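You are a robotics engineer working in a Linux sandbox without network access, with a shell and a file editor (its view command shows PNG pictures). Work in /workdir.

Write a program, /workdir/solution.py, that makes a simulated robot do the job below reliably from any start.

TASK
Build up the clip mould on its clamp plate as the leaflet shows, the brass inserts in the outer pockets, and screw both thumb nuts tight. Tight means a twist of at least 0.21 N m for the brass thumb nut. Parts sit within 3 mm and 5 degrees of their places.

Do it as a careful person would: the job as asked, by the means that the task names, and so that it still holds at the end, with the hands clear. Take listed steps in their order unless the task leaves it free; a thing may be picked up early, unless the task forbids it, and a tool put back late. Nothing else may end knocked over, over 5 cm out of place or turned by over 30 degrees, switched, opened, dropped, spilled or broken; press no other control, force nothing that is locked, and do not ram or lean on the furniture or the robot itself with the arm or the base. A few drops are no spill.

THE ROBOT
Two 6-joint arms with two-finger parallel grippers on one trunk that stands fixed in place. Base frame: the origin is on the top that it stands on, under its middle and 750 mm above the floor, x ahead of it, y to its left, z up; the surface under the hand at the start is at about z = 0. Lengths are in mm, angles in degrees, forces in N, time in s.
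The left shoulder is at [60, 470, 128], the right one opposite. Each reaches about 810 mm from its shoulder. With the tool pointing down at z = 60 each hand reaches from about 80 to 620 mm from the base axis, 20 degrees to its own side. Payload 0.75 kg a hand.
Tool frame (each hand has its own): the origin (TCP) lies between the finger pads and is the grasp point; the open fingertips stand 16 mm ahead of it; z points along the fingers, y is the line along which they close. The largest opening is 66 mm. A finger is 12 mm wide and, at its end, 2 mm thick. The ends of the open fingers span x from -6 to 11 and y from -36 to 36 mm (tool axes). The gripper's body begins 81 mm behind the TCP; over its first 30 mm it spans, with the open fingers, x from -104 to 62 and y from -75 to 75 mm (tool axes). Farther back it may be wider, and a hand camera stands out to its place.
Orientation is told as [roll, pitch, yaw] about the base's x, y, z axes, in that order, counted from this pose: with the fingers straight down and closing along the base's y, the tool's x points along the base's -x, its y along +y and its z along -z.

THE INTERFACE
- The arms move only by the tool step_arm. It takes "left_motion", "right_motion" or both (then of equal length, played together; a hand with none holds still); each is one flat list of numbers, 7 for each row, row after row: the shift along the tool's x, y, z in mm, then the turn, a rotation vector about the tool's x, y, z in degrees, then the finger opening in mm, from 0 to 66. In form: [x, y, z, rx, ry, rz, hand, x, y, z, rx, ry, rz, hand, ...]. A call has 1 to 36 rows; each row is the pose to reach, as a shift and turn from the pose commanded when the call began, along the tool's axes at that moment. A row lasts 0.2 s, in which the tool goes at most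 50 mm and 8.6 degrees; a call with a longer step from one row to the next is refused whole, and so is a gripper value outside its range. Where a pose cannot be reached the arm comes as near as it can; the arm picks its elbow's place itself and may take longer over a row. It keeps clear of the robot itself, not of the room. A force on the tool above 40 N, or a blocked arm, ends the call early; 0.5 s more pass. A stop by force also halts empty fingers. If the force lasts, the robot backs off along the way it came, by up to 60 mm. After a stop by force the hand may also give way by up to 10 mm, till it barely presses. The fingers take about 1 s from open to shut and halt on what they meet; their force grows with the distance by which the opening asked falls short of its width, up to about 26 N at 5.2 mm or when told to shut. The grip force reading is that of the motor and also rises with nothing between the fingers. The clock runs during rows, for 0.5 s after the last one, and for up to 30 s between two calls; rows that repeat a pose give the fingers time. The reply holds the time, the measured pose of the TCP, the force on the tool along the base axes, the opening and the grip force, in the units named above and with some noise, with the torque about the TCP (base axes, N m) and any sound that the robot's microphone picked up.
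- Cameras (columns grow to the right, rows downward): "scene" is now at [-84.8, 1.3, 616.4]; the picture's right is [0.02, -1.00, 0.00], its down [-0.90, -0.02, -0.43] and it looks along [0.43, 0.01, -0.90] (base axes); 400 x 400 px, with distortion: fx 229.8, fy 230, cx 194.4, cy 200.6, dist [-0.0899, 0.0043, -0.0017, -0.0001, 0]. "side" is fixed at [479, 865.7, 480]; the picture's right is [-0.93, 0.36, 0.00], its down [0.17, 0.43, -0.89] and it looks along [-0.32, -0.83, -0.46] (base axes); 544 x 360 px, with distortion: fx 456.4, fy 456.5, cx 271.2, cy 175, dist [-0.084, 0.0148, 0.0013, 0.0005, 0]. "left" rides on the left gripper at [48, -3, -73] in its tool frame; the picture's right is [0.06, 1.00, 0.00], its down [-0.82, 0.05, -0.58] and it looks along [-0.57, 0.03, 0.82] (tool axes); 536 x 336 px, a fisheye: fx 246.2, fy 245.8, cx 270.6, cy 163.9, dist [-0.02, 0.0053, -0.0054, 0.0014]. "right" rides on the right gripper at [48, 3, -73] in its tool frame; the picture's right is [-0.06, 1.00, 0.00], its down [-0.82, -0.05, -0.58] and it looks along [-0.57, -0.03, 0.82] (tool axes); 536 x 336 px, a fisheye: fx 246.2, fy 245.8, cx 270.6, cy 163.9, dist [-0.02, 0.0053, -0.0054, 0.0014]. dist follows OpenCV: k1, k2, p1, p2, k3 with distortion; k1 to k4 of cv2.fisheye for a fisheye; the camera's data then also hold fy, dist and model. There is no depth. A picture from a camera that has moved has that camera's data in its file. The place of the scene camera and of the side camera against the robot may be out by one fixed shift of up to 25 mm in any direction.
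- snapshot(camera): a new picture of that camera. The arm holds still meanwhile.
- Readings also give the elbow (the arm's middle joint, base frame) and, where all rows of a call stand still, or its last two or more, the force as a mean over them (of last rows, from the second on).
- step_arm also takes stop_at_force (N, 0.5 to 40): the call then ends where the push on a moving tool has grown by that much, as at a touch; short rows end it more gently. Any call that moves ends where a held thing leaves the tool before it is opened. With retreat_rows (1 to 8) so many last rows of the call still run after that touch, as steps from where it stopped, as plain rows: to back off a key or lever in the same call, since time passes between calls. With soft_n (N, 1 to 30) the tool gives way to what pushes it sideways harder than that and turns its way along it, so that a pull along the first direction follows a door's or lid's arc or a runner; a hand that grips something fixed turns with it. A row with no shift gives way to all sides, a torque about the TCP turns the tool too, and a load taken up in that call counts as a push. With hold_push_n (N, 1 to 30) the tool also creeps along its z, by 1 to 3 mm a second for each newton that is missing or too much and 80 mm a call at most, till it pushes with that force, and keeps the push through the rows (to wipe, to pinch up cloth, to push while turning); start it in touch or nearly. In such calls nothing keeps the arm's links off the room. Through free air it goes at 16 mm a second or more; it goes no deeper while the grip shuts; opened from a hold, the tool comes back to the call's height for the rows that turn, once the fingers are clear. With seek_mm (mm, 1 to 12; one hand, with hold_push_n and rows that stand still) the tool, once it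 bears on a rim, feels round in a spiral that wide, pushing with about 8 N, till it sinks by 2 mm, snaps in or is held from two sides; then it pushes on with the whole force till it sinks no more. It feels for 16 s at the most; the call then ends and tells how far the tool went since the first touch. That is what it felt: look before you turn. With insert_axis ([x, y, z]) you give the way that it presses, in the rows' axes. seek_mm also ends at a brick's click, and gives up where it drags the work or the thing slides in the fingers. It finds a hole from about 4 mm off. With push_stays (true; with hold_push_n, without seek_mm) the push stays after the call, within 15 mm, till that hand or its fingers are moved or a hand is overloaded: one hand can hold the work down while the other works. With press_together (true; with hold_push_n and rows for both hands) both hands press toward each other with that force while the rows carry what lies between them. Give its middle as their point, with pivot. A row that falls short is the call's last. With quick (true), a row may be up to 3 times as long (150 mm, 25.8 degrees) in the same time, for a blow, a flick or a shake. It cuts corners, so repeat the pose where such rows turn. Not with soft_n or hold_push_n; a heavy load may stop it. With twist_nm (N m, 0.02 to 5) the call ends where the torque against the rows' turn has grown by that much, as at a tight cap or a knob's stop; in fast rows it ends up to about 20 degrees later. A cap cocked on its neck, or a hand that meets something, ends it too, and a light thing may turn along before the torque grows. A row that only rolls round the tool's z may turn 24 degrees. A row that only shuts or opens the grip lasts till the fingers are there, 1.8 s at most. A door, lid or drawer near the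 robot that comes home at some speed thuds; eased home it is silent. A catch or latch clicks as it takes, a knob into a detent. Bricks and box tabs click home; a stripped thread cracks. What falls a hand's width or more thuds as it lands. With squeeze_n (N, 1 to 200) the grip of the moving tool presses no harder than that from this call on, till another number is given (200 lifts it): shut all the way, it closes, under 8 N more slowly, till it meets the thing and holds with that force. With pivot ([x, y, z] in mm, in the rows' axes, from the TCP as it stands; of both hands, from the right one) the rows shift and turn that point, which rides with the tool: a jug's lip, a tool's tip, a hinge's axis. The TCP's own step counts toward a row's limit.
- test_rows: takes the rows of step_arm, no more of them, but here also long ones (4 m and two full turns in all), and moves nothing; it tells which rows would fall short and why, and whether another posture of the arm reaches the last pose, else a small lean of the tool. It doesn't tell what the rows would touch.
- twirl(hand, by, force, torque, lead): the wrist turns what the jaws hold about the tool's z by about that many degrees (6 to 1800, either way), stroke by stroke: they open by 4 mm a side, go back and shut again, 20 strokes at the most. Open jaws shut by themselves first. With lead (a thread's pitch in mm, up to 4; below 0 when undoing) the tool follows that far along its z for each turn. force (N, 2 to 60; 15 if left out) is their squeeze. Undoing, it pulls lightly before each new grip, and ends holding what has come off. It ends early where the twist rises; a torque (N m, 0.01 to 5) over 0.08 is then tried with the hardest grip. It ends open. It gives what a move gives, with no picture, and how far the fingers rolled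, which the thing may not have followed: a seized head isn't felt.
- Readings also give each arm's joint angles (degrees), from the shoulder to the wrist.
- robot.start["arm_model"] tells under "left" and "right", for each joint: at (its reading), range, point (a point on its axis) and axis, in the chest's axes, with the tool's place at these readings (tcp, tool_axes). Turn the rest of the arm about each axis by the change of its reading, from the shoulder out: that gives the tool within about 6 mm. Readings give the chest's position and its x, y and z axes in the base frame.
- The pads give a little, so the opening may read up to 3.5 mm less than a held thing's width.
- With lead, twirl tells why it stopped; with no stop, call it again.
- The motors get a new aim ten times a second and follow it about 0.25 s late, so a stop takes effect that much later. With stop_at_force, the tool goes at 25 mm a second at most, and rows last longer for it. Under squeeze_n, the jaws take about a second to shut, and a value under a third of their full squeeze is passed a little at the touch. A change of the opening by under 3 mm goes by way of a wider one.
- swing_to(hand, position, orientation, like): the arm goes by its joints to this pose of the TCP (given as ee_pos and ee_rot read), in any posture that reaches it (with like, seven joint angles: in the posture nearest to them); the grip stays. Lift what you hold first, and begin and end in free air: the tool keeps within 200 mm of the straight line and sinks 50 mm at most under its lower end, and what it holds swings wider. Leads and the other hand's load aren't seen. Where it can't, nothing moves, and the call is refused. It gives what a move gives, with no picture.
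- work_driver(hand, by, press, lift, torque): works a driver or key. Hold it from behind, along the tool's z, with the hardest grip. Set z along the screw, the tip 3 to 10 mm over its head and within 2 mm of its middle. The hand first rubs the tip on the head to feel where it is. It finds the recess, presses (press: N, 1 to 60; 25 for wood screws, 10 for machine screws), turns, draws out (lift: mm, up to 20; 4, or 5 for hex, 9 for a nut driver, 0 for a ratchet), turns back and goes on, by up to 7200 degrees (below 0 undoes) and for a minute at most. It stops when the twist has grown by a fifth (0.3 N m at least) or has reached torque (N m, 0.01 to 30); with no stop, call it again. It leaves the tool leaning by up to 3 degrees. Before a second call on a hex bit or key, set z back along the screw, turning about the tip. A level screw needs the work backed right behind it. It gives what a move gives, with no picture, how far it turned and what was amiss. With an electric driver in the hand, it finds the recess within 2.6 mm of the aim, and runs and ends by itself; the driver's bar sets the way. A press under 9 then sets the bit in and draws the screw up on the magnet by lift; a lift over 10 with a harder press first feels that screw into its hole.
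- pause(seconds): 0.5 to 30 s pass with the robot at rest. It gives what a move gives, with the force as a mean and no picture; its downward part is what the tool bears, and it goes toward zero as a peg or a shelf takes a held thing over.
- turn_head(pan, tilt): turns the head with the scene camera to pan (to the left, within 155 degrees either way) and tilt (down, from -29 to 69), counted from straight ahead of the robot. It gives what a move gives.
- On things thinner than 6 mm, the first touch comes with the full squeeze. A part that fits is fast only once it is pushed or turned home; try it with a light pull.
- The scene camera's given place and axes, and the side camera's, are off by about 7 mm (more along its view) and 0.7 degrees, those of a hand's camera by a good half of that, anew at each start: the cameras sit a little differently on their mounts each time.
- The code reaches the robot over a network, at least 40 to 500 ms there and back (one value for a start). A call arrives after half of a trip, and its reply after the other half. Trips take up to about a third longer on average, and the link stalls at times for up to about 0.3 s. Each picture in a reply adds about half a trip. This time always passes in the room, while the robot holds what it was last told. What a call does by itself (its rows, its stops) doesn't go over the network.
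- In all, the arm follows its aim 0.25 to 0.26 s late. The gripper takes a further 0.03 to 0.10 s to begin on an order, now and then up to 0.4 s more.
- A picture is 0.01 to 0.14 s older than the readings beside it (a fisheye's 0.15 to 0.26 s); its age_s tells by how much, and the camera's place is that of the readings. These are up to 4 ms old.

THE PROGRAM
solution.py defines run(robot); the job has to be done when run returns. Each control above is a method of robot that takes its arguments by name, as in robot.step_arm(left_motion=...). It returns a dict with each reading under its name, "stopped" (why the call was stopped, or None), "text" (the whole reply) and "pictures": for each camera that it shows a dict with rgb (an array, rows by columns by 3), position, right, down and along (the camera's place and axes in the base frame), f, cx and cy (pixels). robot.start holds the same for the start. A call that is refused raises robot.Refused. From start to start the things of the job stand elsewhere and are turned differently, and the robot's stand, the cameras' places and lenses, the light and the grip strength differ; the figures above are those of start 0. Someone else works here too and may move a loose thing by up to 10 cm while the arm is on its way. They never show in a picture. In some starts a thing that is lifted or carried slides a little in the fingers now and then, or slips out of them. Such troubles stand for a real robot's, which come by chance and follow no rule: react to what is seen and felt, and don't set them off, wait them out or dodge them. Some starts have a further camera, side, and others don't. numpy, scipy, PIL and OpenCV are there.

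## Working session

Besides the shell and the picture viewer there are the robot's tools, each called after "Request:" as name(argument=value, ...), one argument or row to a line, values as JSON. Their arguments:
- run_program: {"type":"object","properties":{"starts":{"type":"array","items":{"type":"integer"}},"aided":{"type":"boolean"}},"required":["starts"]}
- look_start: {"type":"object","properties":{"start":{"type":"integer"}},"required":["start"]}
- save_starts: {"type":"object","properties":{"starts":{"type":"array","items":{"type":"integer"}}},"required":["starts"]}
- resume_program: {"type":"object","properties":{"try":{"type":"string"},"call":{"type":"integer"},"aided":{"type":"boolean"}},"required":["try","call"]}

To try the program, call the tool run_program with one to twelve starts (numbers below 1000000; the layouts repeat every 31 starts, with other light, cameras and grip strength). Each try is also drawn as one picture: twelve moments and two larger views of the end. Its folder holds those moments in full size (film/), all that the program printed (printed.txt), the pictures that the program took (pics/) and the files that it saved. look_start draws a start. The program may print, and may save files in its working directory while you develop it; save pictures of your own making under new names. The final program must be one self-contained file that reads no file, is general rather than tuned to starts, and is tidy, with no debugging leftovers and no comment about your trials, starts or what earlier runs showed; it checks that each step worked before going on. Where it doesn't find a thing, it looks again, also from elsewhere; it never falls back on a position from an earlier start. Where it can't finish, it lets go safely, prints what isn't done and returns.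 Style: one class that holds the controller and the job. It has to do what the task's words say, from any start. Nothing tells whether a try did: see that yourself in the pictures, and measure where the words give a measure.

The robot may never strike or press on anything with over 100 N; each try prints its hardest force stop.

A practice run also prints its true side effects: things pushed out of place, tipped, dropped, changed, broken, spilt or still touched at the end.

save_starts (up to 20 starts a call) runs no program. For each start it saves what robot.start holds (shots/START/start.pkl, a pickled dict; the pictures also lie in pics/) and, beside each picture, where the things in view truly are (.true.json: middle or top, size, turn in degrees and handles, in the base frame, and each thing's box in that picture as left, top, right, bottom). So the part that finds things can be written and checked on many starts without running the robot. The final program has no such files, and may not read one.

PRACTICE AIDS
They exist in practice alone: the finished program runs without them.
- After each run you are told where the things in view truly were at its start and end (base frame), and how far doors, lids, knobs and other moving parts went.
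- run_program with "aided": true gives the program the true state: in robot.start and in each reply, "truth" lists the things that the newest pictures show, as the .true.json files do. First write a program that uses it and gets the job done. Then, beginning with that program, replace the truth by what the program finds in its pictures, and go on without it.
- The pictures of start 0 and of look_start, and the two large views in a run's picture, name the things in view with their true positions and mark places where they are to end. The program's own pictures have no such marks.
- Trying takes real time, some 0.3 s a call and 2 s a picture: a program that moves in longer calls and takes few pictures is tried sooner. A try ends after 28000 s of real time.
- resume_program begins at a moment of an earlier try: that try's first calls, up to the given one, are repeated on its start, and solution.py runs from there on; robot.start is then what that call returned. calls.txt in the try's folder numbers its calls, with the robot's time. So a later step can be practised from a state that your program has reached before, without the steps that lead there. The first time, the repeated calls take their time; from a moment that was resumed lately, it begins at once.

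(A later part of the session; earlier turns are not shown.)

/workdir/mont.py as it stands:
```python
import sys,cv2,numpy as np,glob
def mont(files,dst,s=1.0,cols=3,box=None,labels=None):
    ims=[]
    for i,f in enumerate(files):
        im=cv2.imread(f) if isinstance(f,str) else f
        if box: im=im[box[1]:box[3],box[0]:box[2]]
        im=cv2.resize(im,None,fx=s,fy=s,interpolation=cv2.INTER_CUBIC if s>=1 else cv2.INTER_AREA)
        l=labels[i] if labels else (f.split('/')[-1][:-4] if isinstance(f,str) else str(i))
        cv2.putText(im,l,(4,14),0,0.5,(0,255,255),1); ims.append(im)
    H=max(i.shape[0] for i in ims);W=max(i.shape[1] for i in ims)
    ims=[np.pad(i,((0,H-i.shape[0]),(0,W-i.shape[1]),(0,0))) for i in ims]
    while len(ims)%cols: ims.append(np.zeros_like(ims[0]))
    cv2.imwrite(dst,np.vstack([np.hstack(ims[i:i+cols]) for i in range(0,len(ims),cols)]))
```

Request:
run_program(
  starts=[0,8],
)

```text
start 0: the program ran to its end; ended at 208 s after 207 calls; force stops 0; side effects: none; picture: runs/007_start0/film.png
truly, at the start (base frame, mm): blue spacer block middle [246.0, 312.0, 17.0], turned 83.0 degrees; yellow return spring middle [374.0, 81.0, 12.0], turned 87.0 degrees; thick black washer middle [442.0, -217.0, 16.0], turned -94.0 degrees; blue spacer block middle [117.0, 246.0, 17.0], turned 73.0 degrees; yellow return spring middle [192.0, 393.0, 12.0], turned -96.0 degrees; thick black washer middle [436.0, -320.0, 16.0], turned -94.0 degrees; red ejector plate middle [129.0, 45.0, 29.0], turned 103.0 degrees; pocketed core plate middle [368.0, 326.0, 9.0], turned -86.0 degrees; brass core insert middle [181.0, -133.0, 8.0], turned -84.0 degrees; black core insert middle [308.0, -179.0, 8.0], turned -106.0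 degrees; black core insert middle [266.0, -273.0, 8.0], turned -105.0 degrees; brass core insert middle [290.0, -225.0, 8.0], turned -70.0 degrees; cavity cover plate middle [402.0, -75.0, 11.0], turned -166.0 degrees; copper sprue bush middle [108.0, -202.0, 12.0], turned -5.0 degrees; steel locating ring middle [450.0, -414.0, 5.0], turned 18.0 degrees; brass thumb nut middle [344.0, -357.0, 9.0], turned -36.0 degrees
truly, at the end (base frame, mm): blue spacer block middle [246.0, 312.0, 17.0], turned 83.0 degrees; yellow return spring middle [374.0, 81.0, 12.0], turned 87.0 degrees; thick black washer middle [442.0, -217.0, 16.0], turned -94.0 degrees; blue spacer block middle [117.0, 246.0, 17.0], turned 73.0 degrees; yellow return spring middle [192.0, 393.0, 12.0], turned -96.0 degrees; thick black washer middle [436.0, -320.0, 16.0], turned -94.0 degrees; red ejector plate middle [129.0, 45.0, 29.0], turned 103.0 degrees; pocketed core plate middle [368.0, 326.0, 9.0], turned -86.0 degrees; brass core insert middle [181.0, -133.0, 8.0], turned -84.0 degrees; black core insert middle [308.0, -179.0, 8.0], turned -106.0 degrees; black core insert middle [266.0, -273.0, 8.0], turned -105.0 degrees; brass core insert middle [290.0, -225.0, 8.0], turned -70.0 degrees; cavity cover plate middle [402.0, -75.0, 11.0], turned -166.0 degrees; copper sprue bush middle [108.0, -202.0, 12.0], turned -5.0 degrees; steel locating ring middle [450.0, -414.0, 5.0], turned 18.0 degrees; brass thumb nut middle [344.0, -357.0, 9.0], turned -36.0 degrees

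start 8: the program ran to its end; ended at 213 s after 207 calls; force stops 0; side effects: none; picture: runs/007_start8/film.png
truly, at the start (base frame, mm): blue spacer block middle [420.0, 155.0, 17.0], turned -151.0 degrees; yellow return spring middle [223.0, 219.0, 12.0], turned -154.0 degrees; thick black washer middle [431.0, -163.0, 16.0], turned -98.0 degrees; blue spacer block middle [73.0, 143.0, 17.0], turned 128.0 degrees; yellow return spring middle [348.0, 189.0, 12.0], turned -6.0 degrees; thick black washer middle [417.0, -266.0, 16.0], turned -98.0 degrees; red ejector plate middle [140.0, 281.0, 29.0], turned 54.0 degrees; pocketed core plate middle [369.0, 333.0, 9.0], turned -87.0 degrees; brass core insert middle [105.0, -15.0, 8.0], turned -96.0 degrees; black core insert middle [301.0, -83.0, 8.0], turned -98.0 degrees; black core insert middle [194.0, -196.0, 8.0], turned -100.0 degrees; brass core insert middle [264.0, -194.0, 8.0], turned 159.0 degrees; cavity cover plate middle [319.0, 25.0, 11.0], turned 91.0 degrees; copper sprue bush middle [87.0, -225.0, 12.0], turned -134.0 degrees; steel locating ring middle [274.0, -311.0, 5.0], turned -118.0 degrees; brass thumb nut middle [170.0, -343.0, 9.0], turned 172.0 degrees
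truly, at the end (base frame, mm): blue spacer block middle [420.0, 155.0, 17.0], turned -151.0 degrees; yellow return spring middle [223.0, 219.0, 12.0], turned -154.0 degrees; thick black washer middle [431.0, -163.0, 16.0], turned -98.0 degrees; blue spacer block middle [73.0, 143.0, 17.0], turned 128.0 degrees; yellow return spring middle [348.0, 189.0, 12.0], turned -6.0 degrees; thick black washer middle [417.0, -266.0, 16.0], turned -98.0 degrees; red ejector plate middle [140.0, 281.0, 29.0], turned 54.0 degrees; pocketed core plate middle [369.0, 333.0, 9.0], turned -87.0 degrees; brass core insert middle [105.0, -15.0, 8.0], turned -96.0 degrees; black core insert middle [301.0, -83.0, 8.0], turned -98.0 degrees; black core insert middle [194.0, -196.0, 8.0], turned -100.0 degrees; brass core insert middle [264.0, -194.0, 8.0], turned 159.0 degrees; cavity cover plate middle [319.0, 25.0, 11.0], turned 91.0 degrees; copper sprue bush middle [87.0, -225.0, 12.0], turned -134.0 degrees; steel locating ring middle [274.0, -311.0, 5.0], turned -118.0 degrees; brass thumb nut middle [170.0, -343.0, 9.0], turned 172.0 degrees
```

```bash
cd /workdir; ls; wc -l src/*.py *.py; cat src/a_head.py src/b_cam.py src/c_fit.py
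```

```text
an1.py
an2.py
click.py
dev.py
dims.py
dims2.py
exp_head.py
fing.py
fing2.py
fing3.py
geo.py
lib0.py
mont.py
pics
runs
shots
solution.py
src
start0
stats.py
stats2.py
up.py
v
   61 src/a_head.py
   80 src/b_cam.py
  225 src/c_fit.py
   34 src/d_hand.py
   40 src/e_kin.py
   25 an1.py
   17 an2.py
   26 click.py
   54 dev.py
   27 dims.py
   54 dims2.py
   26 exp_head.py
   31 fing.py
   29 fing2.py
   21 fing3.py
   39 geo.py
   31 lib0.py
   13 mont.py
  139 solution.py
   12 stats.py
   11 stats2.py
    8 up.py
 1003 total
"""Builds up the clip mould on its clamp plate and tightens both thumb nuts.

Lengths are in mm, angles in degrees unless a name says otherwise; poses are 4 x 4 matrices.
The arms are soft and their readings only roughly true, so every grasp and every fit is
steered by the hand cameras: wire models of the parts are fitted to the edges in the pictures.
"""
from types import SimpleNamespace as Record

import cv2
import numpy as np
from scipy.spatial.transform import Rotation


# ---------------------------------------------------------------- poses

def pose(position=(0, 0, 0), turn=(0, 0, 0)):
    """Pose from a position and a rotation vector."""
    T = np.eye(4)
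    T[:3, :3] = cv2.Rodrigues(np.radians(np.asarray(turn, float)))[0]
    T[:3, 3] = position
    return T


def upright(x, y, z=0.0, yaw=0.0):
    return pose((x, y, z), (0, 0, yaw))


def inverse(T):
    out = np.eye(4)
    out[:3, :3] = T[:3, :3].T
    out[:3, 3] = -T[:3, :3].T @ T[:3, 3]
    return out


def twist(T):
    """Position and rotation vector of a pose, as six numbers."""
    return np.r_[T[:3, 3], Rotation.from_matrix(T[:3, :3]).as_rotvec(degrees=True)]


def moved(T, points):
    return np.asarray(points, float) @ T[:3, :3].T + T[:3, 3]


def yaw_of(T):
    return np.degrees(np.arctan2(T[1, 0], T[0, 0]))


def tilt_of(T):
    return np.degrees(np.arccos(np.clip(abs(T[2, 2]), 0, 1)))


def wrap(angle, period=360.0):
    return (angle + period / 2) % period - period / 2


def unit(v):
    return v / (np.linalg.norm(v, axis=-1, keepdims=True) + 1e-12)


DOWN = pose(turn=(0, 180, 0))


# ---------------------------------------------------------------- cameras

def make_view(picture):
    """A picture with its lens, its reported pose and its colour channels."""
    T = np.eye(4)
    u, _, vt = np.linalg.svd(np.array([picture["right"], picture["down"], picture["along"]], float).T)
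    T[:3, :3], T[:3, 3] = u @ vt, picture["position"]
    rgb = np.asarray(picture["rgb"], np.float32)
    view = Record(T=T, rgb=rgb, f=np.array([picture["f"], picture.get("fy", picture["f"])], float),
                  c=np.array([picture["cx"], picture["cy"]], float),
                  k=np.r_[np.asarray(picture.get("dist", []), float), np.zeros(5)],
                  fisheye=picture.get("model") == "fisheye", clear=np.ones(rgb.shape[:2], np.uint8))
    if view.fisheye:
        rows, cols = np.indices(rgb.shape[:2])
        view.clear[np.hypot(cols - view.c[0], rows - view.c[1]) > 0.475 * rgb.shape[1]] = 0
    balance(view)
    return view


def balance(view, where=None):
    """Sets the channels (light, red-green, yellow-blue) so that the mat is a neutral 100."""
    pixels = view.rgb[(view.clear if where is None else where) > 0][::7]
    light = pixels.mean(1)
    grey = pixels[(np.ptp(pixels, axis=1) < 0.3 * light) & (light > 55) & (light < 200)]
    mat = np.median(grey if len(grey) > 100 else pixels, axis=0)
    r, g, b = cv2.split(view.rgb * (100 / np.maximum(mat, 20)).astype(np.float32))
    view.chan = cv2.merge([(r + g + b) / 3, r - g, (r + g) / 2 - b])


def project(view, points):
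    """Pixels of points that are given in the camera's frame."""
    x, y, z = points[..., 0], points[..., 1], points[..., 2]
    k = view.k
    if view.fisheye:
        r = np.hypot(x, y) + 1e-9
        t = np.arctan2(r, z)
        s = np.minimum(t * t, 2.0)
        g = t * (1 + s * (k[0] + s * (k[1] + s * (k[2] + s * k[3])))) / r
        return np.stack([x * g, y * g], -1) * view.f + view.c
    z = np.maximum(z, 1e-3)
    x, y = x / z, y / z
    s = np.minimum(x * x + y * y, 3.0)
    g = 1 + s * (k[0] + s * (k[1] + s * k[4]))
    return np.stack([x * g + 2 * k[2] * x * y + k[3] * (s + 2 * x * x),
                     y * g + k[2] * (s + 2 * y * y) + 2 * k[3] * x * y], -1) * view.f + view.c


def rays(view, pixels):
    """Unit directions, in the camera's frame, of pixels."""
    pixels = np.asarray(pixels, float)
    ideal = (pixels - view.c) / view.f
    for _ in range(12):
        if view.fisheye:
            t = np.linalg.norm(ideal, axis=-1, keepdims=True) + 1e-9
            ray = np.concatenate([ideal / t * np.sin(t), np.cos(t)], -1)
        else:
            ray = np.concatenate([ideal, np.ones_like(ideal[..., :1])], -1)
        ideal = ideal + (pixels - project(view, ray)) / view.f
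    return unit(ray)


def on_level(view, camera, pixels, z):
    """Where the rays through pixels meet the level z."""
    ray = rays(view, pixels) @ camera[:3, :3].T
    return camera[:3, 3] + ray * ((z - camera[2, 3]) / np.minimum(ray[..., 2], -1e-3))[..., None]


def lookup(image, pixels):
    return cv2.remap(image, pixels[..., 0].astype(np.float32), pixels[..., 1].astype(np.float32),
                     cv2.INTER_LINEAR, borderMode=cv2.BORDER_REPLICATE)


def in_sight(view, pixels, margin=3):
    rows, cols = view.clear.shape
    u, v = pixels[..., 0], pixels[..., 1]
    inside = (u > margin) & (u < cols - 1 - margin) & (v > margin) & (v < rows - 1 - margin)
    return inside & (view.clear[np.clip(v + 0.5, 0, rows - 1).astype(int),
                                np.clip(u + 0.5, 0, cols - 1).astype(int)] > 0)


# ---------------------------------------------------------------- wire models
# A model is a list of items. An edge point is a row of: place (3), direction along the edge (3),
# direction across it to the side that is expected darker (3), whether that is known, and weight.

def line(a, b, dark=None, weight=1.0, step=2.5):
    a, b = np.asarray(a, float), np.asarray(b, float)
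    length = np.linalg.norm(b - a)
    count = max(2, int(length / step))
    rows = np.zeros((count, 11))
    rows[:, :3] = a + (b - a) * np.linspace(1.2 / length, 1 - 1.2 / length, count)[:, None]
    rows[:, 3:6] = (b - a) / length
    rows[:, 6:10] = 0 if dark is None else (*dark, 1)
    rows[:, 10] = weight
    return [Record(edge=rows)]


def circle(x, y, z, radius, dark=0, weight=1.0):
    """dark: +1 where the outside is darker, -1 where the inside is, 0 where unknown."""
    a = np.linspace(0, 2 * np.pi, int(np.clip(radius * 4, 12, 56)), endpoint=False)
    out = np.c_[np.cos(a), np.sin(a), 0 * a]
    return [Record(edge=np.c_[out * radius + (x, y, z), -out[:, 1], out[:, 0], 0 * a, out * dark,
                              np.full_like(a, abs(dark)), np.full_like(a, weight)])]


def frame(x, y, z, length, width, dark=0, weight=1.0, step=2.5):
    corners = np.array([(1, 1), (-1, 1), (-1, -1), (1, -1), (1, 1)]) * (length / 2, width / 2) + (x, y)
    outs = [(0, 1, 0), (-1, 0, 0), (0, -1, 0), (1, 0, 0)]
    return [item for a, b, out in zip(corners, corners[1:], outs)
            for item in line((*a, z), (*b, z), np.multiply(out, dark) if dark else None, weight, step)]


def block(length, width, low, high, dark=0, foot=0.5, step=2.5):
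    """A box on the z axis; foot weighs its lower edges against those of its top."""
    items = [Record(box=np.array([(-length / 2, -width / 2, low), (length / 2, width / 2, high)]))]
    items += frame(0, 0, high, length, width, dark, 1.0, step)
    if foot:
        items += frame(0, 0, low, length, width, 0, foot, step)
        for x in (-length / 2, length / 2):
            for y in (-width / 2, width / 2):
                items += line((x, y, low), (x, y, high), None, foot, step)
    return items


def post(x, y, radius, low, high, dark=0, top=1.0, side=0.5, foot=0.0):
    """An upright cylinder, with the weights of its top rim, its flanks and its lower rim."""
    items = [Record(post=(x, y, radius, low, high), weight=side)]
    if top:
        items += circle(x, y, high, radius, dark, top)
    if foot:
        items += circle(x, y, low, radius, 0, foot)
    return items


def model(items):
    """Packs items for fitting."""
    edges = [item.edge for item in items if hasattr(item, "edge")]
    posts = [(*item.post, item.weight) for item in items if hasattr(item, "post")]
    return Record(edges=np.vstack(edges), group=np.repeat(np.arange(len(edges)), [len(e) for e in edges]),
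                  boxes=[item.box for item in items if hasattr(item, "box")], posts=posts)


def hidden(shape, points, eye, grow=-0.2):
    """Which points (in the shape's frame) the shape hides from the eye."""
    ray = eye - points
    ray[np.abs(ray) < 1e-9] = 1e-9
    out = np.zeros(len(points), bool)
    for low, high in shape.boxes:
        a, b = (low - grow - points) / ray, (high + grow - points) / ray
        out |= np.maximum(np.minimum(a, b).max(1), 0) < np.minimum(np.maximum(a, b).min(1), 1)
    square = (ray[:, :2] ** 2).sum(1)
    for x, y, radius, low, high, _ in shape.posts:
        off = points[:, :2] - (x, y)
        mid = -(off * ray[:, :2]).sum(1) / square
        half = np.sqrt(np.maximum(mid ** 2 - ((off ** 2).sum(1) - (radius + grow) ** 2) / square, 0))
        a, b = (low - grow - points[:, 2]) / ray[:, 2], (high + grow - points[:, 2]) / ray[:, 2]
        out |= (np.maximum(np.maximum(mid - half, np.minimum(a, b)), 0)
                < np.minimum(np.minimum(mid + half, np.maximum(a, b)), 1))
    return out


def outline(view, shape, T, others=()):
    """The edge points of a shape at T (camera frame) that can be seen; others are (shape, pose) in the way."""
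    eye = inverse(T)[:3, 3]
    rows, groups = [shape.edges], [shape.group]
    for x, y, radius, low, high, weight in shape.posts:
        off = eye[:2] - (x, y)
        if weight and np.hypot(*off) > 1.5 * radius and high - low > 3:
            for side in (-1, 1):
                a = np.arctan2(off[1], off[0]) + side * np.arccos(radius / np.hypot(*off))
                foot = (x + radius * np.cos(a), y + radius * np.sin(a))
                rows.append(line((*foot, low), (*foot, high), None, weight)[0].edge)
                groups.append(np.full(len(rows[-1]), 1000 + len(rows)))
    rows, groups = np.vstack(rows), np.concatenate(groups)
    points = moved(T, rows[:, :3])
    pixels = project(view, points)
    keep = in_sight(view, pixels) & (points[:, 2] > 5)
    keep[keep] = ~hidden(shape, rows[keep, :3], eye)
    for other, place in others:
        back = inverse(place)
        keep[keep] = ~hidden(other, moved(back, points[keep]), back[:3, 3], 1.0)
    rows, groups, points, pixels = rows[keep], groups[keep], points[keep], pixels[keep]
    along = project(view, points + 0.1 * rows[:, 3:6] @ T[:3, :3].T) - pixels
    size = np.linalg.norm(along, axis=1) * 10 * np.linalg.norm(points, axis=1) / view.f[0]
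    along = unit(along)
    normal = np.c_[-along[:, 1], along[:, 0]]
    across = project(view, points + 0.1 * rows[:, 6:9] @ T[:3, :3].T) - pixels
    normal[(across * normal).sum(1) < 0] *= -1
    weight = rows[:, 10] * np.clip(size * 1.5, 0, 1)
    if 0 < len(rows) < 1500:
        gap = pixels[:, None] - pixels[None]
        crowded = ((np.abs((gap * normal[:, None]).sum(2)) < 2.2) & (np.abs((gap * along[:, None]).sum(2)) < 3)
                   & (groups[:, None] != groups[None]) & (rows[:, 10][None] >= rows[:, 10][:, None])).any(1)
        weight[crowded] *= 0.3
    return Record(points=rows[:, :3], pixels=pixels, normal=normal, signed=rows[:, 9] > 0, weight=weight)


def edge_strength(view, seen, offsets):
    """How much of a fitting edge lies at each offset along the normal of each edge point."""
    along = np.c_[-seen.normal[:, 1], seen.normal[:, 0]]
    pad = np.r_[offsets[0] + np.arange(-4, 0) / 2, offsets, offsets[-1] + np.arange(1, 5) / 2]
    grid = seen.pixels[:, None] + pad[None, :, None] * seen.normal[:, None]
    profile = sum(lookup(view.chan, grid + s * along[:, None]) for s in (-1, 0, 1)) / 3
    taps = np.arange(-4, 5) / 2
    taps = taps * np.exp(-taps ** 2 / 1.1)
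    taps /= (taps * np.arange(-4, 5) / 2).sum()
    slope = sum(t * profile[:, i:i + len(offsets)] for i, t in enumerate(taps))
    light = np.where(seen.signed[:, None], np.minimum(slope[..., 0], 0), slope[..., 0])
    strength = np.sqrt(light ** 2 + 0.6 * (slope[..., 1:] ** 2).sum(2))
    return strength * in_sight(view, grid[:, 4:-4], 1)


def edge_candidates(view, seen, reach):
    """Offsets and merits of the four best edges near each edge point."""
    offsets = np.arange(-reach, reach + 0.1, 0.5)
    s = edge_strength(view, seen, offsets)
    left, mid, right = s[:, :-2], s[:, 1:-1], s[:, 2:]
    peak = (mid > left) & (mid >= right) & (mid > 2.5) & (left > 0) & (right > 0)
    where = offsets[1:-1] + 0.25 * (left - right) / np.minimum(left - 2 * mid + right, -1e-6)
    merit = peak * np.minimum(mid / 8, 1) * (mid / (s.max(1, keepdims=True) + 1e-6)) ** 0.5
    best = np.argsort(-merit, axis=1)[:, :4]
    return np.take_along_axis(where, best, 1), np.take_along_axis(merit, best, 1)


def pixel_jacobian(view, seen, T):
    """How each edge point moves along its normal with the six numbers of a small move of the shape."""
    base = project(view, moved(T, seen.points))
    columns = []
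    for step in np.eye(6) * 0.01:
        shifted = project(view, moved(T @ pose(step[:3], step[3:]), seen.points))
        columns.append(((shifted - base) * seen.normal).sum(1) / 0.01)
    return np.array(columns).T


def fit(view, shape, start, spread, others=(), reaches=(6, 3, 2), prior=None):
    """Fits a shape's pose in the camera's frame to the edges in a view.

    spread holds the six standard deviations about the prior pose (the start, if none is given),
    or their covariance. The result has the pose, its covariance, and the share of the visible
    outline that was found.
    """
    spread = np.asarray(spread, float)
    stiffness = np.linalg.inv(np.diag(spread ** 2) if spread.ndim == 1 else spread)
    prior = start if prior is None else prior
    T, result = start, Record(T=start, cov=np.linalg.inv(stiffness), share=0.0, count=0.0, rms=9.0)
    for reach in reaches:
        seen = outline(view, shape, T, others)
        if len(seen.points) < 8:
            return result
        where, merit = edge_candidates(view, seen, reach)
        J, off, step = pixel_jacobian(view, seen, T), twist(inverse(prior) @ T), np.zeros(6)
        for scale in np.geomspace(max(0.6 * reach, 1.0), max(0.2 * reach, 0.7), 6):
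            miss = where - (J @ step)[:, None]
            vote = merit / (1 + (miss / scale) ** 2) ** 2
            pick = vote.argmax(1)[:, None]
            miss, vote = np.take_along_axis(miss, pick, 1)[:, 0], np.take_along_axis(vote, pick, 1)[:, 0]
            w = vote * seen.weight / scale ** 2
            H = J.T @ (J * w[:, None]) + stiffness
            step = step + np.linalg.solve(H, J.T @ (w * miss) - stiffness @ (off + step))
        T = T @ pose(step[:3], step[3:])
        good = seen.weight * (np.abs(miss) < 1.0) * (vote > 0.08)
        result = Record(T=T, cov=np.linalg.inv(H), share=good.sum() / seen.weight.sum(), count=good.sum(),
                        rms=np.sqrt((good * miss ** 2).sum() / max(good.sum(), 1e-6)))
    return result


def search(view, shape, start, span, yaws=(0,), others=(), keep=3):
    """The poses near start, within span (x, y, z of the shape) and at these yaws, that suit the edges best."""
    if not hasattr(view, "slopes"):
        smooth = cv2.GaussianBlur(view.chan, (0, 0), 1.3) * np.float32([1, 0.8, 0.8])
        view.slopes = [cv2.Sobel(smooth, cv2.CV_32F, *d, scale=1 / 8) for d in ((1, 0), (0, 1))]
    found = []
    for yaw in yaws:
        T = start @ upright(0, 0, 0, yaw)
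        seen = outline(view, shape, T, others)
        if len(seen.points) < 8:
            continue
        some = slice(None, None, 1 + len(seen.points) // 160)
        points, pixels = moved(T, seen.points[some]), seen.pixels[some]
        normal, weight = seen.normal[some].astype(np.float32), seen.weight[some]
        shift = np.array([project(view, points + axis) - pixels for axis in start[:3, :3].T])
        pace = 1.7 / np.maximum(np.sqrt((shift ** 2).sum(2).mean(1)), 0.05)
        axes = [np.linspace(-s, s, 2 * min(int(s / p + 0.5), 22) + 1) if s > p / 2 else [0.0]
                for s, p in zip(span, pace)]
        grid = np.stack(np.meshgrid(*axes), -1).reshape(-1, 3)
        at = pixels + np.einsum("ga,anp->gnp", grid, shift)
        slope = sum(lookup(s, at) * normal[:, i, None] for i, s in enumerate(view.slopes))
        light = np.where(seen.signed[some], np.minimum(slope[..., 0], 0), slope[..., 0])
        strength = np.sqrt(light ** 2 + (slope[..., 1:] ** 2).sum(2))
        merit = np.where(in_sight(view, at, 1), strength / (strength + 4), 0.25)
        score = merit @ weight / weight.sum()
        for _ in range(keep):
            best = score.argmax()
            if score[best] > 0:
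                found.append((score[best], start @ upright(*grid[best], yaw)))
            score[np.abs((grid - grid[best]) / pace).max(1) < 2.5] = 0
    return [T for _, T in sorted(found, key=lambda item: -item[0])[:keep]]


def locate(view, shape, start, span, spread, yaws=(0,), others=(), keep=3):
    """Searches about start, then fits; gives the fit that explains most of the outline."""
    starts = search(view, shape, start, span, yaws, others, keep) or [start]
    return max((fit(view, shape, T, spread, others, (5, 3, 2)) for T in starts),
               key=lambda result: result.share - 0.2 * result.rms)
```

```bash
cd /workdir; cat src/d_hand.py src/e_kin.py exp_head.py dev.py; tail -60 solution.py
```

```text
# ---------------------------------------------------------------- the fingers, in the tool's frame

PAD_X, TIP_Z = 3.6, 15.5     # middle of a finger tip, and how far it stands ahead of the TCP
FINGER_HULLS = (
    [(9, -0.3, 15.5), (-1.5, -0.3, 15.5), (10.5, 2, 12.5), (19, 22, -32), (21, 5, -44), (-27, 6.5, -53), (-27, 24, -53)],
    [(28.5, 5, -47), (28.5, 25, -47), (24, 25, -38), (24, 5, -38), (22, 32, -75), (22, 4, -75), (-27, 6.5, -53),
     (-27, 7, -70)])


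def finger_model(opening):
    items = []
    for side in (-1, 1):
        def point(x, y, z):
            return x, side * (y + opening / 2), z
        items += line(point(8.2, 0, 15.05), point(-1.1, -0.06, 14.95), (0, side, -1), step=1.2)
        items += line(point(-1.42, 0.09, 12.3), point(-23.53, 6.34, -45.85), (-1, side, 0))
        items += line(point(10.02, 1.14, 12.35), point(15.41, 13.91, -15.6), (-1, -side, 0), step=1.5)
    return model(items)


def mask_fingers(view, mount, opening):
    """Takes the fingers out of a view; mount is the camera's pose in the tool's frame."""
    cover = np.zeros_like(view.clear)
    share = np.linspace(0, 1, 5)[:, None, None, None]
    for side in (-1, 1):
        for hull in FINGER_HULLS:
            corners = (np.array(hull) + (0, opening / 2, 0)) * (1, side, 1)
            points = (corners[:, None] * share + corners[None] * (1 - share)).reshape(-1, 3)
            pixels = project(view, moved(inverse(mount), points))
            cv2.fillConvexPoly(cover, cv2.convexHull(np.round(pixels).astype(np.int32)), 1)
    view.clear[cv2.dilate(cover, np.ones((3, 3), np.uint8)) > 0] = 0
    balance(view)


# ---------------------------------------------------------------- arm kinematics

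JOINTS = [0, 1, 3, 4, 5, 6]


def arm_chain(description, chest):
    home = np.eye(4)
    home[:3, :3] = Rotation.from_matrix(np.array(description["tool_axes"]).T).as_matrix()
    home[:3, 3] = np.add(description["tcp"], chest)
    pick = {key: np.array(description[key], float)[JOINTS] for key in ("at", "range", "point", "axis")}
    return Record(at=pick["at"], limits=pick["range"], points=pick["point"] + chest, axes=unit(pick["axis"]), home=home)


def forward(chain, q):
    """The tool's pose at joint angles q, and how it moves (base axes, mm and degrees) per degree of each."""
    T, axes, points = np.eye(4), [], []
    for point, axis, angle in zip(chain.points, chain.axes, q - chain.at):
        axes.append(T[:3, :3] @ axis)
        points.append(moved(T, point))
        turn = pose(turn=axis * angle)
        turn[:3, 3] = point - turn[:3, :3] @ point
        T = T @ turn
    T = T @ chain.home
    return T, np.c_[np.radians(np.cross(axes, T[:3, 3] - np.array(points))), axes].T


def solve(chain, goal, q):
    """Joint angles near q that put the tool at goal, and how far they fall short."""
    q, scale = np.array(q, float), np.array([1, 1, 1, 4, 4, 4])
    for _ in range(40):
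        T, J = forward(chain, q)
        miss = np.r_[goal[:3, 3] - T[:3, 3], twist(goal @ inverse(T))[3:]] * scale
        if np.abs(miss).max() < 0.005:
            break
        J = J * scale[:, None]
        step = np.linalg.solve(J.T @ J + 0.01 * np.eye(6), J.T @ miss)
        q += step * min(1, 20 / np.abs(step).max())
    return q, np.linalg.norm(miss)

import pickle,time
class X:
    def __init__(s,robot):
        s.r=robot;d=robot.start;s.log=[('start',None,None,d)];s.last=d;s.ch={};s.c={};s.op={}
        for h in ('left','right'):
            s.ch[h]=arm_chain(d['arm_model'][h],(0,0,128.));s.c[h]=s.q(h);s.op[h]=66.
            T=s.tool(h);s.c[h]=solve(s.ch[h],pose(T[:3,3]+(0,0,3))@DOWN,s.c[h])[0]
    def tool(s,h):
        rep=s.last;T=np.eye(4);T[:3,:3]=Rotation.from_euler('xyz',rep[h+'_ee_rot'],degrees=True).as_matrix()@DOWN[:3,:3];T[:3,3]=rep[h+'_ee_pos'];return T
    def q(s,h):
        q=np.array(s.last[h+'_joint angles'])[JOINTS];T,J=forward(s.ch[h],q);G=s.tool(h)
        m=np.r_[G[:3,3]-T[:3,3],twist(G@inverse(T))[3:]];w=1/np.array([.1,.1,.1,.06,.06,.06])
        J=J*w[:,None];return q+np.linalg.solve(J.T@J+np.eye(6)/.04**2,J.T@(m*w))
    def play(s,h,cs,tag='',**kw):
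        B=inverse(forward(s.ch[h],s.c[h])[0]);rows=[]
        for c in cs: rows+=[*map(float,twist(B@forward(s.ch[h],c)[0])),float(s.op[h])]
        s.last=s.r.step_arm(**{h+'_motion':rows},**kw);s.c[h]=np.array(cs[-1])
        s.log.append((tag,h,s.c[h].copy(),dict({k:v for k,v in s.last.items() if k!='truth'},q=s.q(h))))
    def go(s,h,G,hold=2,tag='go',v=45,**kw):
        A=forward(s.ch[h],s.c[h])[0];d=twist(inverse(A)@G);n=int(max(np.linalg.norm(d[:3])/v,np.linalg.norm(d[3:])/8))+1
        c=s.c[h];cs=[]
        for i in range(1,n+1): c=solve(s.ch[h],A@pose(d[:3]*i/n,d[3:]*i/n),c)[0];cs.append(c)
        s.play(h,cs+[c]*hold,tag,**kw)
    def snap(s,c):
        rep=s.r.snapshot(camera=c);s.log.append(('snap',c,None,rep));return rep
    def save(s): pickle.dump(s.log,open('log.pkl','wb'))
import sys,glob,json,pickle,os
def _load():
    src=''.join(open(f).read() for f in sorted(glob.glob('/workdir/src/[a-y]_*.py')))
    exec(compile(src,'all','exec'),globals())
_load()
from mont import mont
def pic(f):
    d=json.load(open(f[:-4]+'.json')); d['rgb']=cv2.imread(f)[...,::-1]; return d
def draw(view,items,s=3,box=None,gamma=0.8):
    im=(255*(view.rgb[...,::-1]/255.)**gamma).astype(np.uint8)
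    im=im.copy(); im[view.clear==0]=(im[view.clear==0]*0.75+np.array([30,0,0])).astype(np.uint8)
    im=cv2.resize(im,None,fx=s,fy=s,interpolation=cv2.INTER_CUBIC); allp=[]
    for k,(sh,T,oth) in enumerate(items):
        o=outline(view,sh,T,oth); allp.append(o.pixels)
        for p,w in zip(o.pixels,o.weight):
            cv2.circle(im,tuple(int(round(x*16)) for x in (p+.5)*s-.5),16,[(0,255,0),(255,0,255),(255,255,0),(0,128,255)][k%4] if w>0.29 else (0,0,255),-1,cv2.LINE_AA,4)
    if box=='auto':
        p=np.vstack(allp)
        if len(p)==0: return im
        lo=np.maximum(p.min(0)-12,0);hi=p.max(0)+12; box=[*lo,*hi]
    if box is not None: im=im[int(box[1]*s):int(box[3]*s),int(box[0]*s):int(box[2]*s)]
    return im
np.set_printoptions(precision=2,suppress=True,linewidth=170)
def tool(rep,h):
    T=np.eye(4);T[:3,:3]=Rotation.from_euler('xyz',rep[h+'_ee_rot'],degrees=True).as_matrix()@DOWN[:3,:3];T[:3,3]=rep[h+'_ee_pos'];return T
def calib(d,h):
    v=make_view(d['pictures'][h]);C=inverse(tool(d,h))@v.T
    r=locate(v,finger_model(d[h+'_opening']),inverse(C),(9,8,10),(5,5,5,.25,.25,.25))
    return C,inverse(r.T)
def refine(build,q,data,sig,reaches=(4,3,2,2,2),names=None):
    """data: list of [view,T]; joint dims+poses"""
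    q=np.array(q,float);q0=q.copy();n=len(q)
    for reach in reaches:
        rows=[];rs=[]
        m=build(q);ms=[]
        for k in range(n):
            d=q.copy();d[k]+=1e-4;ms.append(build(d))
        for i,(v,T) in enumerate(data):
            o=outline(v,m,T);wh,me=edge_candidates(v,o,reach)
            vote=me/(1+(wh/(reach/3))**2)**2;p=vote.argmax(1);wh=wh[np.arange(len(p)),p];w=np.sqrt(vote.max(1)*o.weight)
            J=np.zeros((len(p),n+6*len(data)))
            for k in range(n):
                o2=outline(v,ms[k],T)
                if len(o2.pixels)==len(o.pixels): J[:,k]=np.clip(((o2.pixels-o.pixels)*o.normal).sum(1)/1e-4,-20,20)
            J[:,n+6*i:n+6*i+6]=pixel_jacobian(v,o,T)
            rows.append(J*w[:,None]);rs.append(wh*w)
        J=np.vstack(rows)/.4;r=np.concatenate(rs)/.4
        S=np.r_[1/np.array(sig,float)**2,np.full(6*len(data),.02)]
        H=J.T@J+np.diag(S);x=np.linalg.solve(H,J.T@r-S*np.r_[q-q0,np.zeros(6*len(data))])
        q=q+x[:n]
        for i,d in enumerate(data): y=x[n+6*i:n+6*i+6];d[1]=d[1]@pose(y[:3],y[3:])
    sd=np.sqrt(np.diag(np.linalg.inv(H)))[:n]
    print('  '.join(f'{a}={b:.2f}({c:.2f})' for a,b,c in zip(names.split(),q,sd)),'rms',r.std()*.4)
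    return q
        axes.append(T[:3, :3] @ axis)
        points.append(moved(T, point))
        turn = pose(turn=axis * angle)
        turn[:3, 3] = point - turn[:3, :3] @ point
        T = T @ turn
    T = T @ chain.home
    return T, np.c_[np.radians(np.cross(axes, T[:3, 3] - np.array(points))), axes].T


def solve(chain, goal, q):
    """Joint angles near q that put the tool at goal, and how far they fall short."""
    q, scale = np.array(q, float), np.array([1, 1, 1, 4, 4, 4])
    for _ in range(40):
        T, J = forward(chain, q)
        miss = np.r_[goal[:3, 3] - T[:3, 3], twist(goal @ inverse(T))[3:]] * scale
        if np.abs(miss).max() < 0.005:
            break
        J = J * scale[:, None]
        step = np.linalg.solve(J.T @ J + 0.01 * np.eye(6), J.T @ miss)
        q += step * min(1, 20 / np.abs(step).max())
    return q, np.linalg.norm(miss)

import pickle,time
class X:
    def __init__(s,robot):
        s.r=robot;d=robot.start;s.log=[('start',None,None,d)];s.last=d;s.ch={};s.c={};s.op={}
        for h in ('left','right'):
            s.ch[h]=arm_chain(d['arm_model'][h],(0,0,128.));s.c[h]=s.q(h);s.op[h]=66.
            T=s.tool(h);s.c[h]=solve(s.ch[h],pose(T[:3,3]+(0,0,3))@DOWN,s.c[h])[0]
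    def tool(s,h):
        rep=s.last;T=np.eye(4);T[:3,:3]=Rotation.from_euler('xyz',rep[h+'_ee_rot'],degrees=True).as_matrix()@DOWN[:3,:3];T[:3,3]=rep[h+'_ee_pos'];return T
    def q(s,h):
        q=np.array(s.last[h+'_joint angles'])[JOINTS];T,J=forward(s.ch[h],q);G=s.tool(h)
        m=np.r_[G[:3,3]-T[:3,3],twist(G@inverse(T))[3:]];w=1/np.array([.1,.1,.1,.06,.06,.06])
        J=J*w[:,None];return q+np.linalg.solve(J.T@J+np.eye(6)/.04**2,J.T@(m*w))
    def play(s,h,cs,tag='',**kw):
        B=inverse(forward(s.ch[h],s.c[h])[0]);rows=[]
        for c in cs: rows+=[*map(float,twist(B@forward(s.ch[h],c)[0])),float(s.op[h])]
        s.last=s.r.step_arm(**{h+'_motion':rows},**kw);s.c[h]=np.array(cs[-1])
        s.log.append((tag,h,s.c[h].copy(),dict({k:v for k,v in s.last.items() if k!='truth'},q=s.q(h))))
    def go(s,h,G,hold=2,tag='go',v=45,**kw):
        A=forward(s.ch[h],s.c[h])[0];d=twist(inverse(A)@G);n=int(max(np.linalg.norm(d[:3])/v,np.linalg.norm(d[3:])/8))+1
        c=s.c[h];cs=[]
        for i in range(1,n+1): c=solve(s.ch[h],A@pose(d[:3]*i/n,d[3:]*i/n),c)[0];cs.append(c)
        s.play(h,cs+[c]*hold,tag,**kw)
    def snap(s,c):
        rep=s.r.snapshot(camera=c);s.log.append(('snap',c,None,rep));return rep
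    def save(s): pickle.dump(s.log,open('log.pkl','wb'))
def run(robot):
    x=X(robot)
    x.go('left',pose((250,400,260))@DOWN)
    h='right'
    for P in ((270,-40,165),(250,-300,100)):
        x.go(h,pose(P)@DOWN)
        for j in range(6):
            big=[1.5,3.5,2.5,2,2,2][j]
            for sg in (1,-1):
                for st in ([big,.3,.3,.1,.1,.1,.1,.6] if sg>0 else [big+.9,.1,.1,.1,.1,.3,.3,0,0]):
                    c=x.c[h].copy();c[j]+=sg*st*(-1 if j in(1,2) else 1);x.play(h,[c]*2,f'j{j} {sg*st*(-1 if j in(1,2) else 1)}')
    x.save()
```

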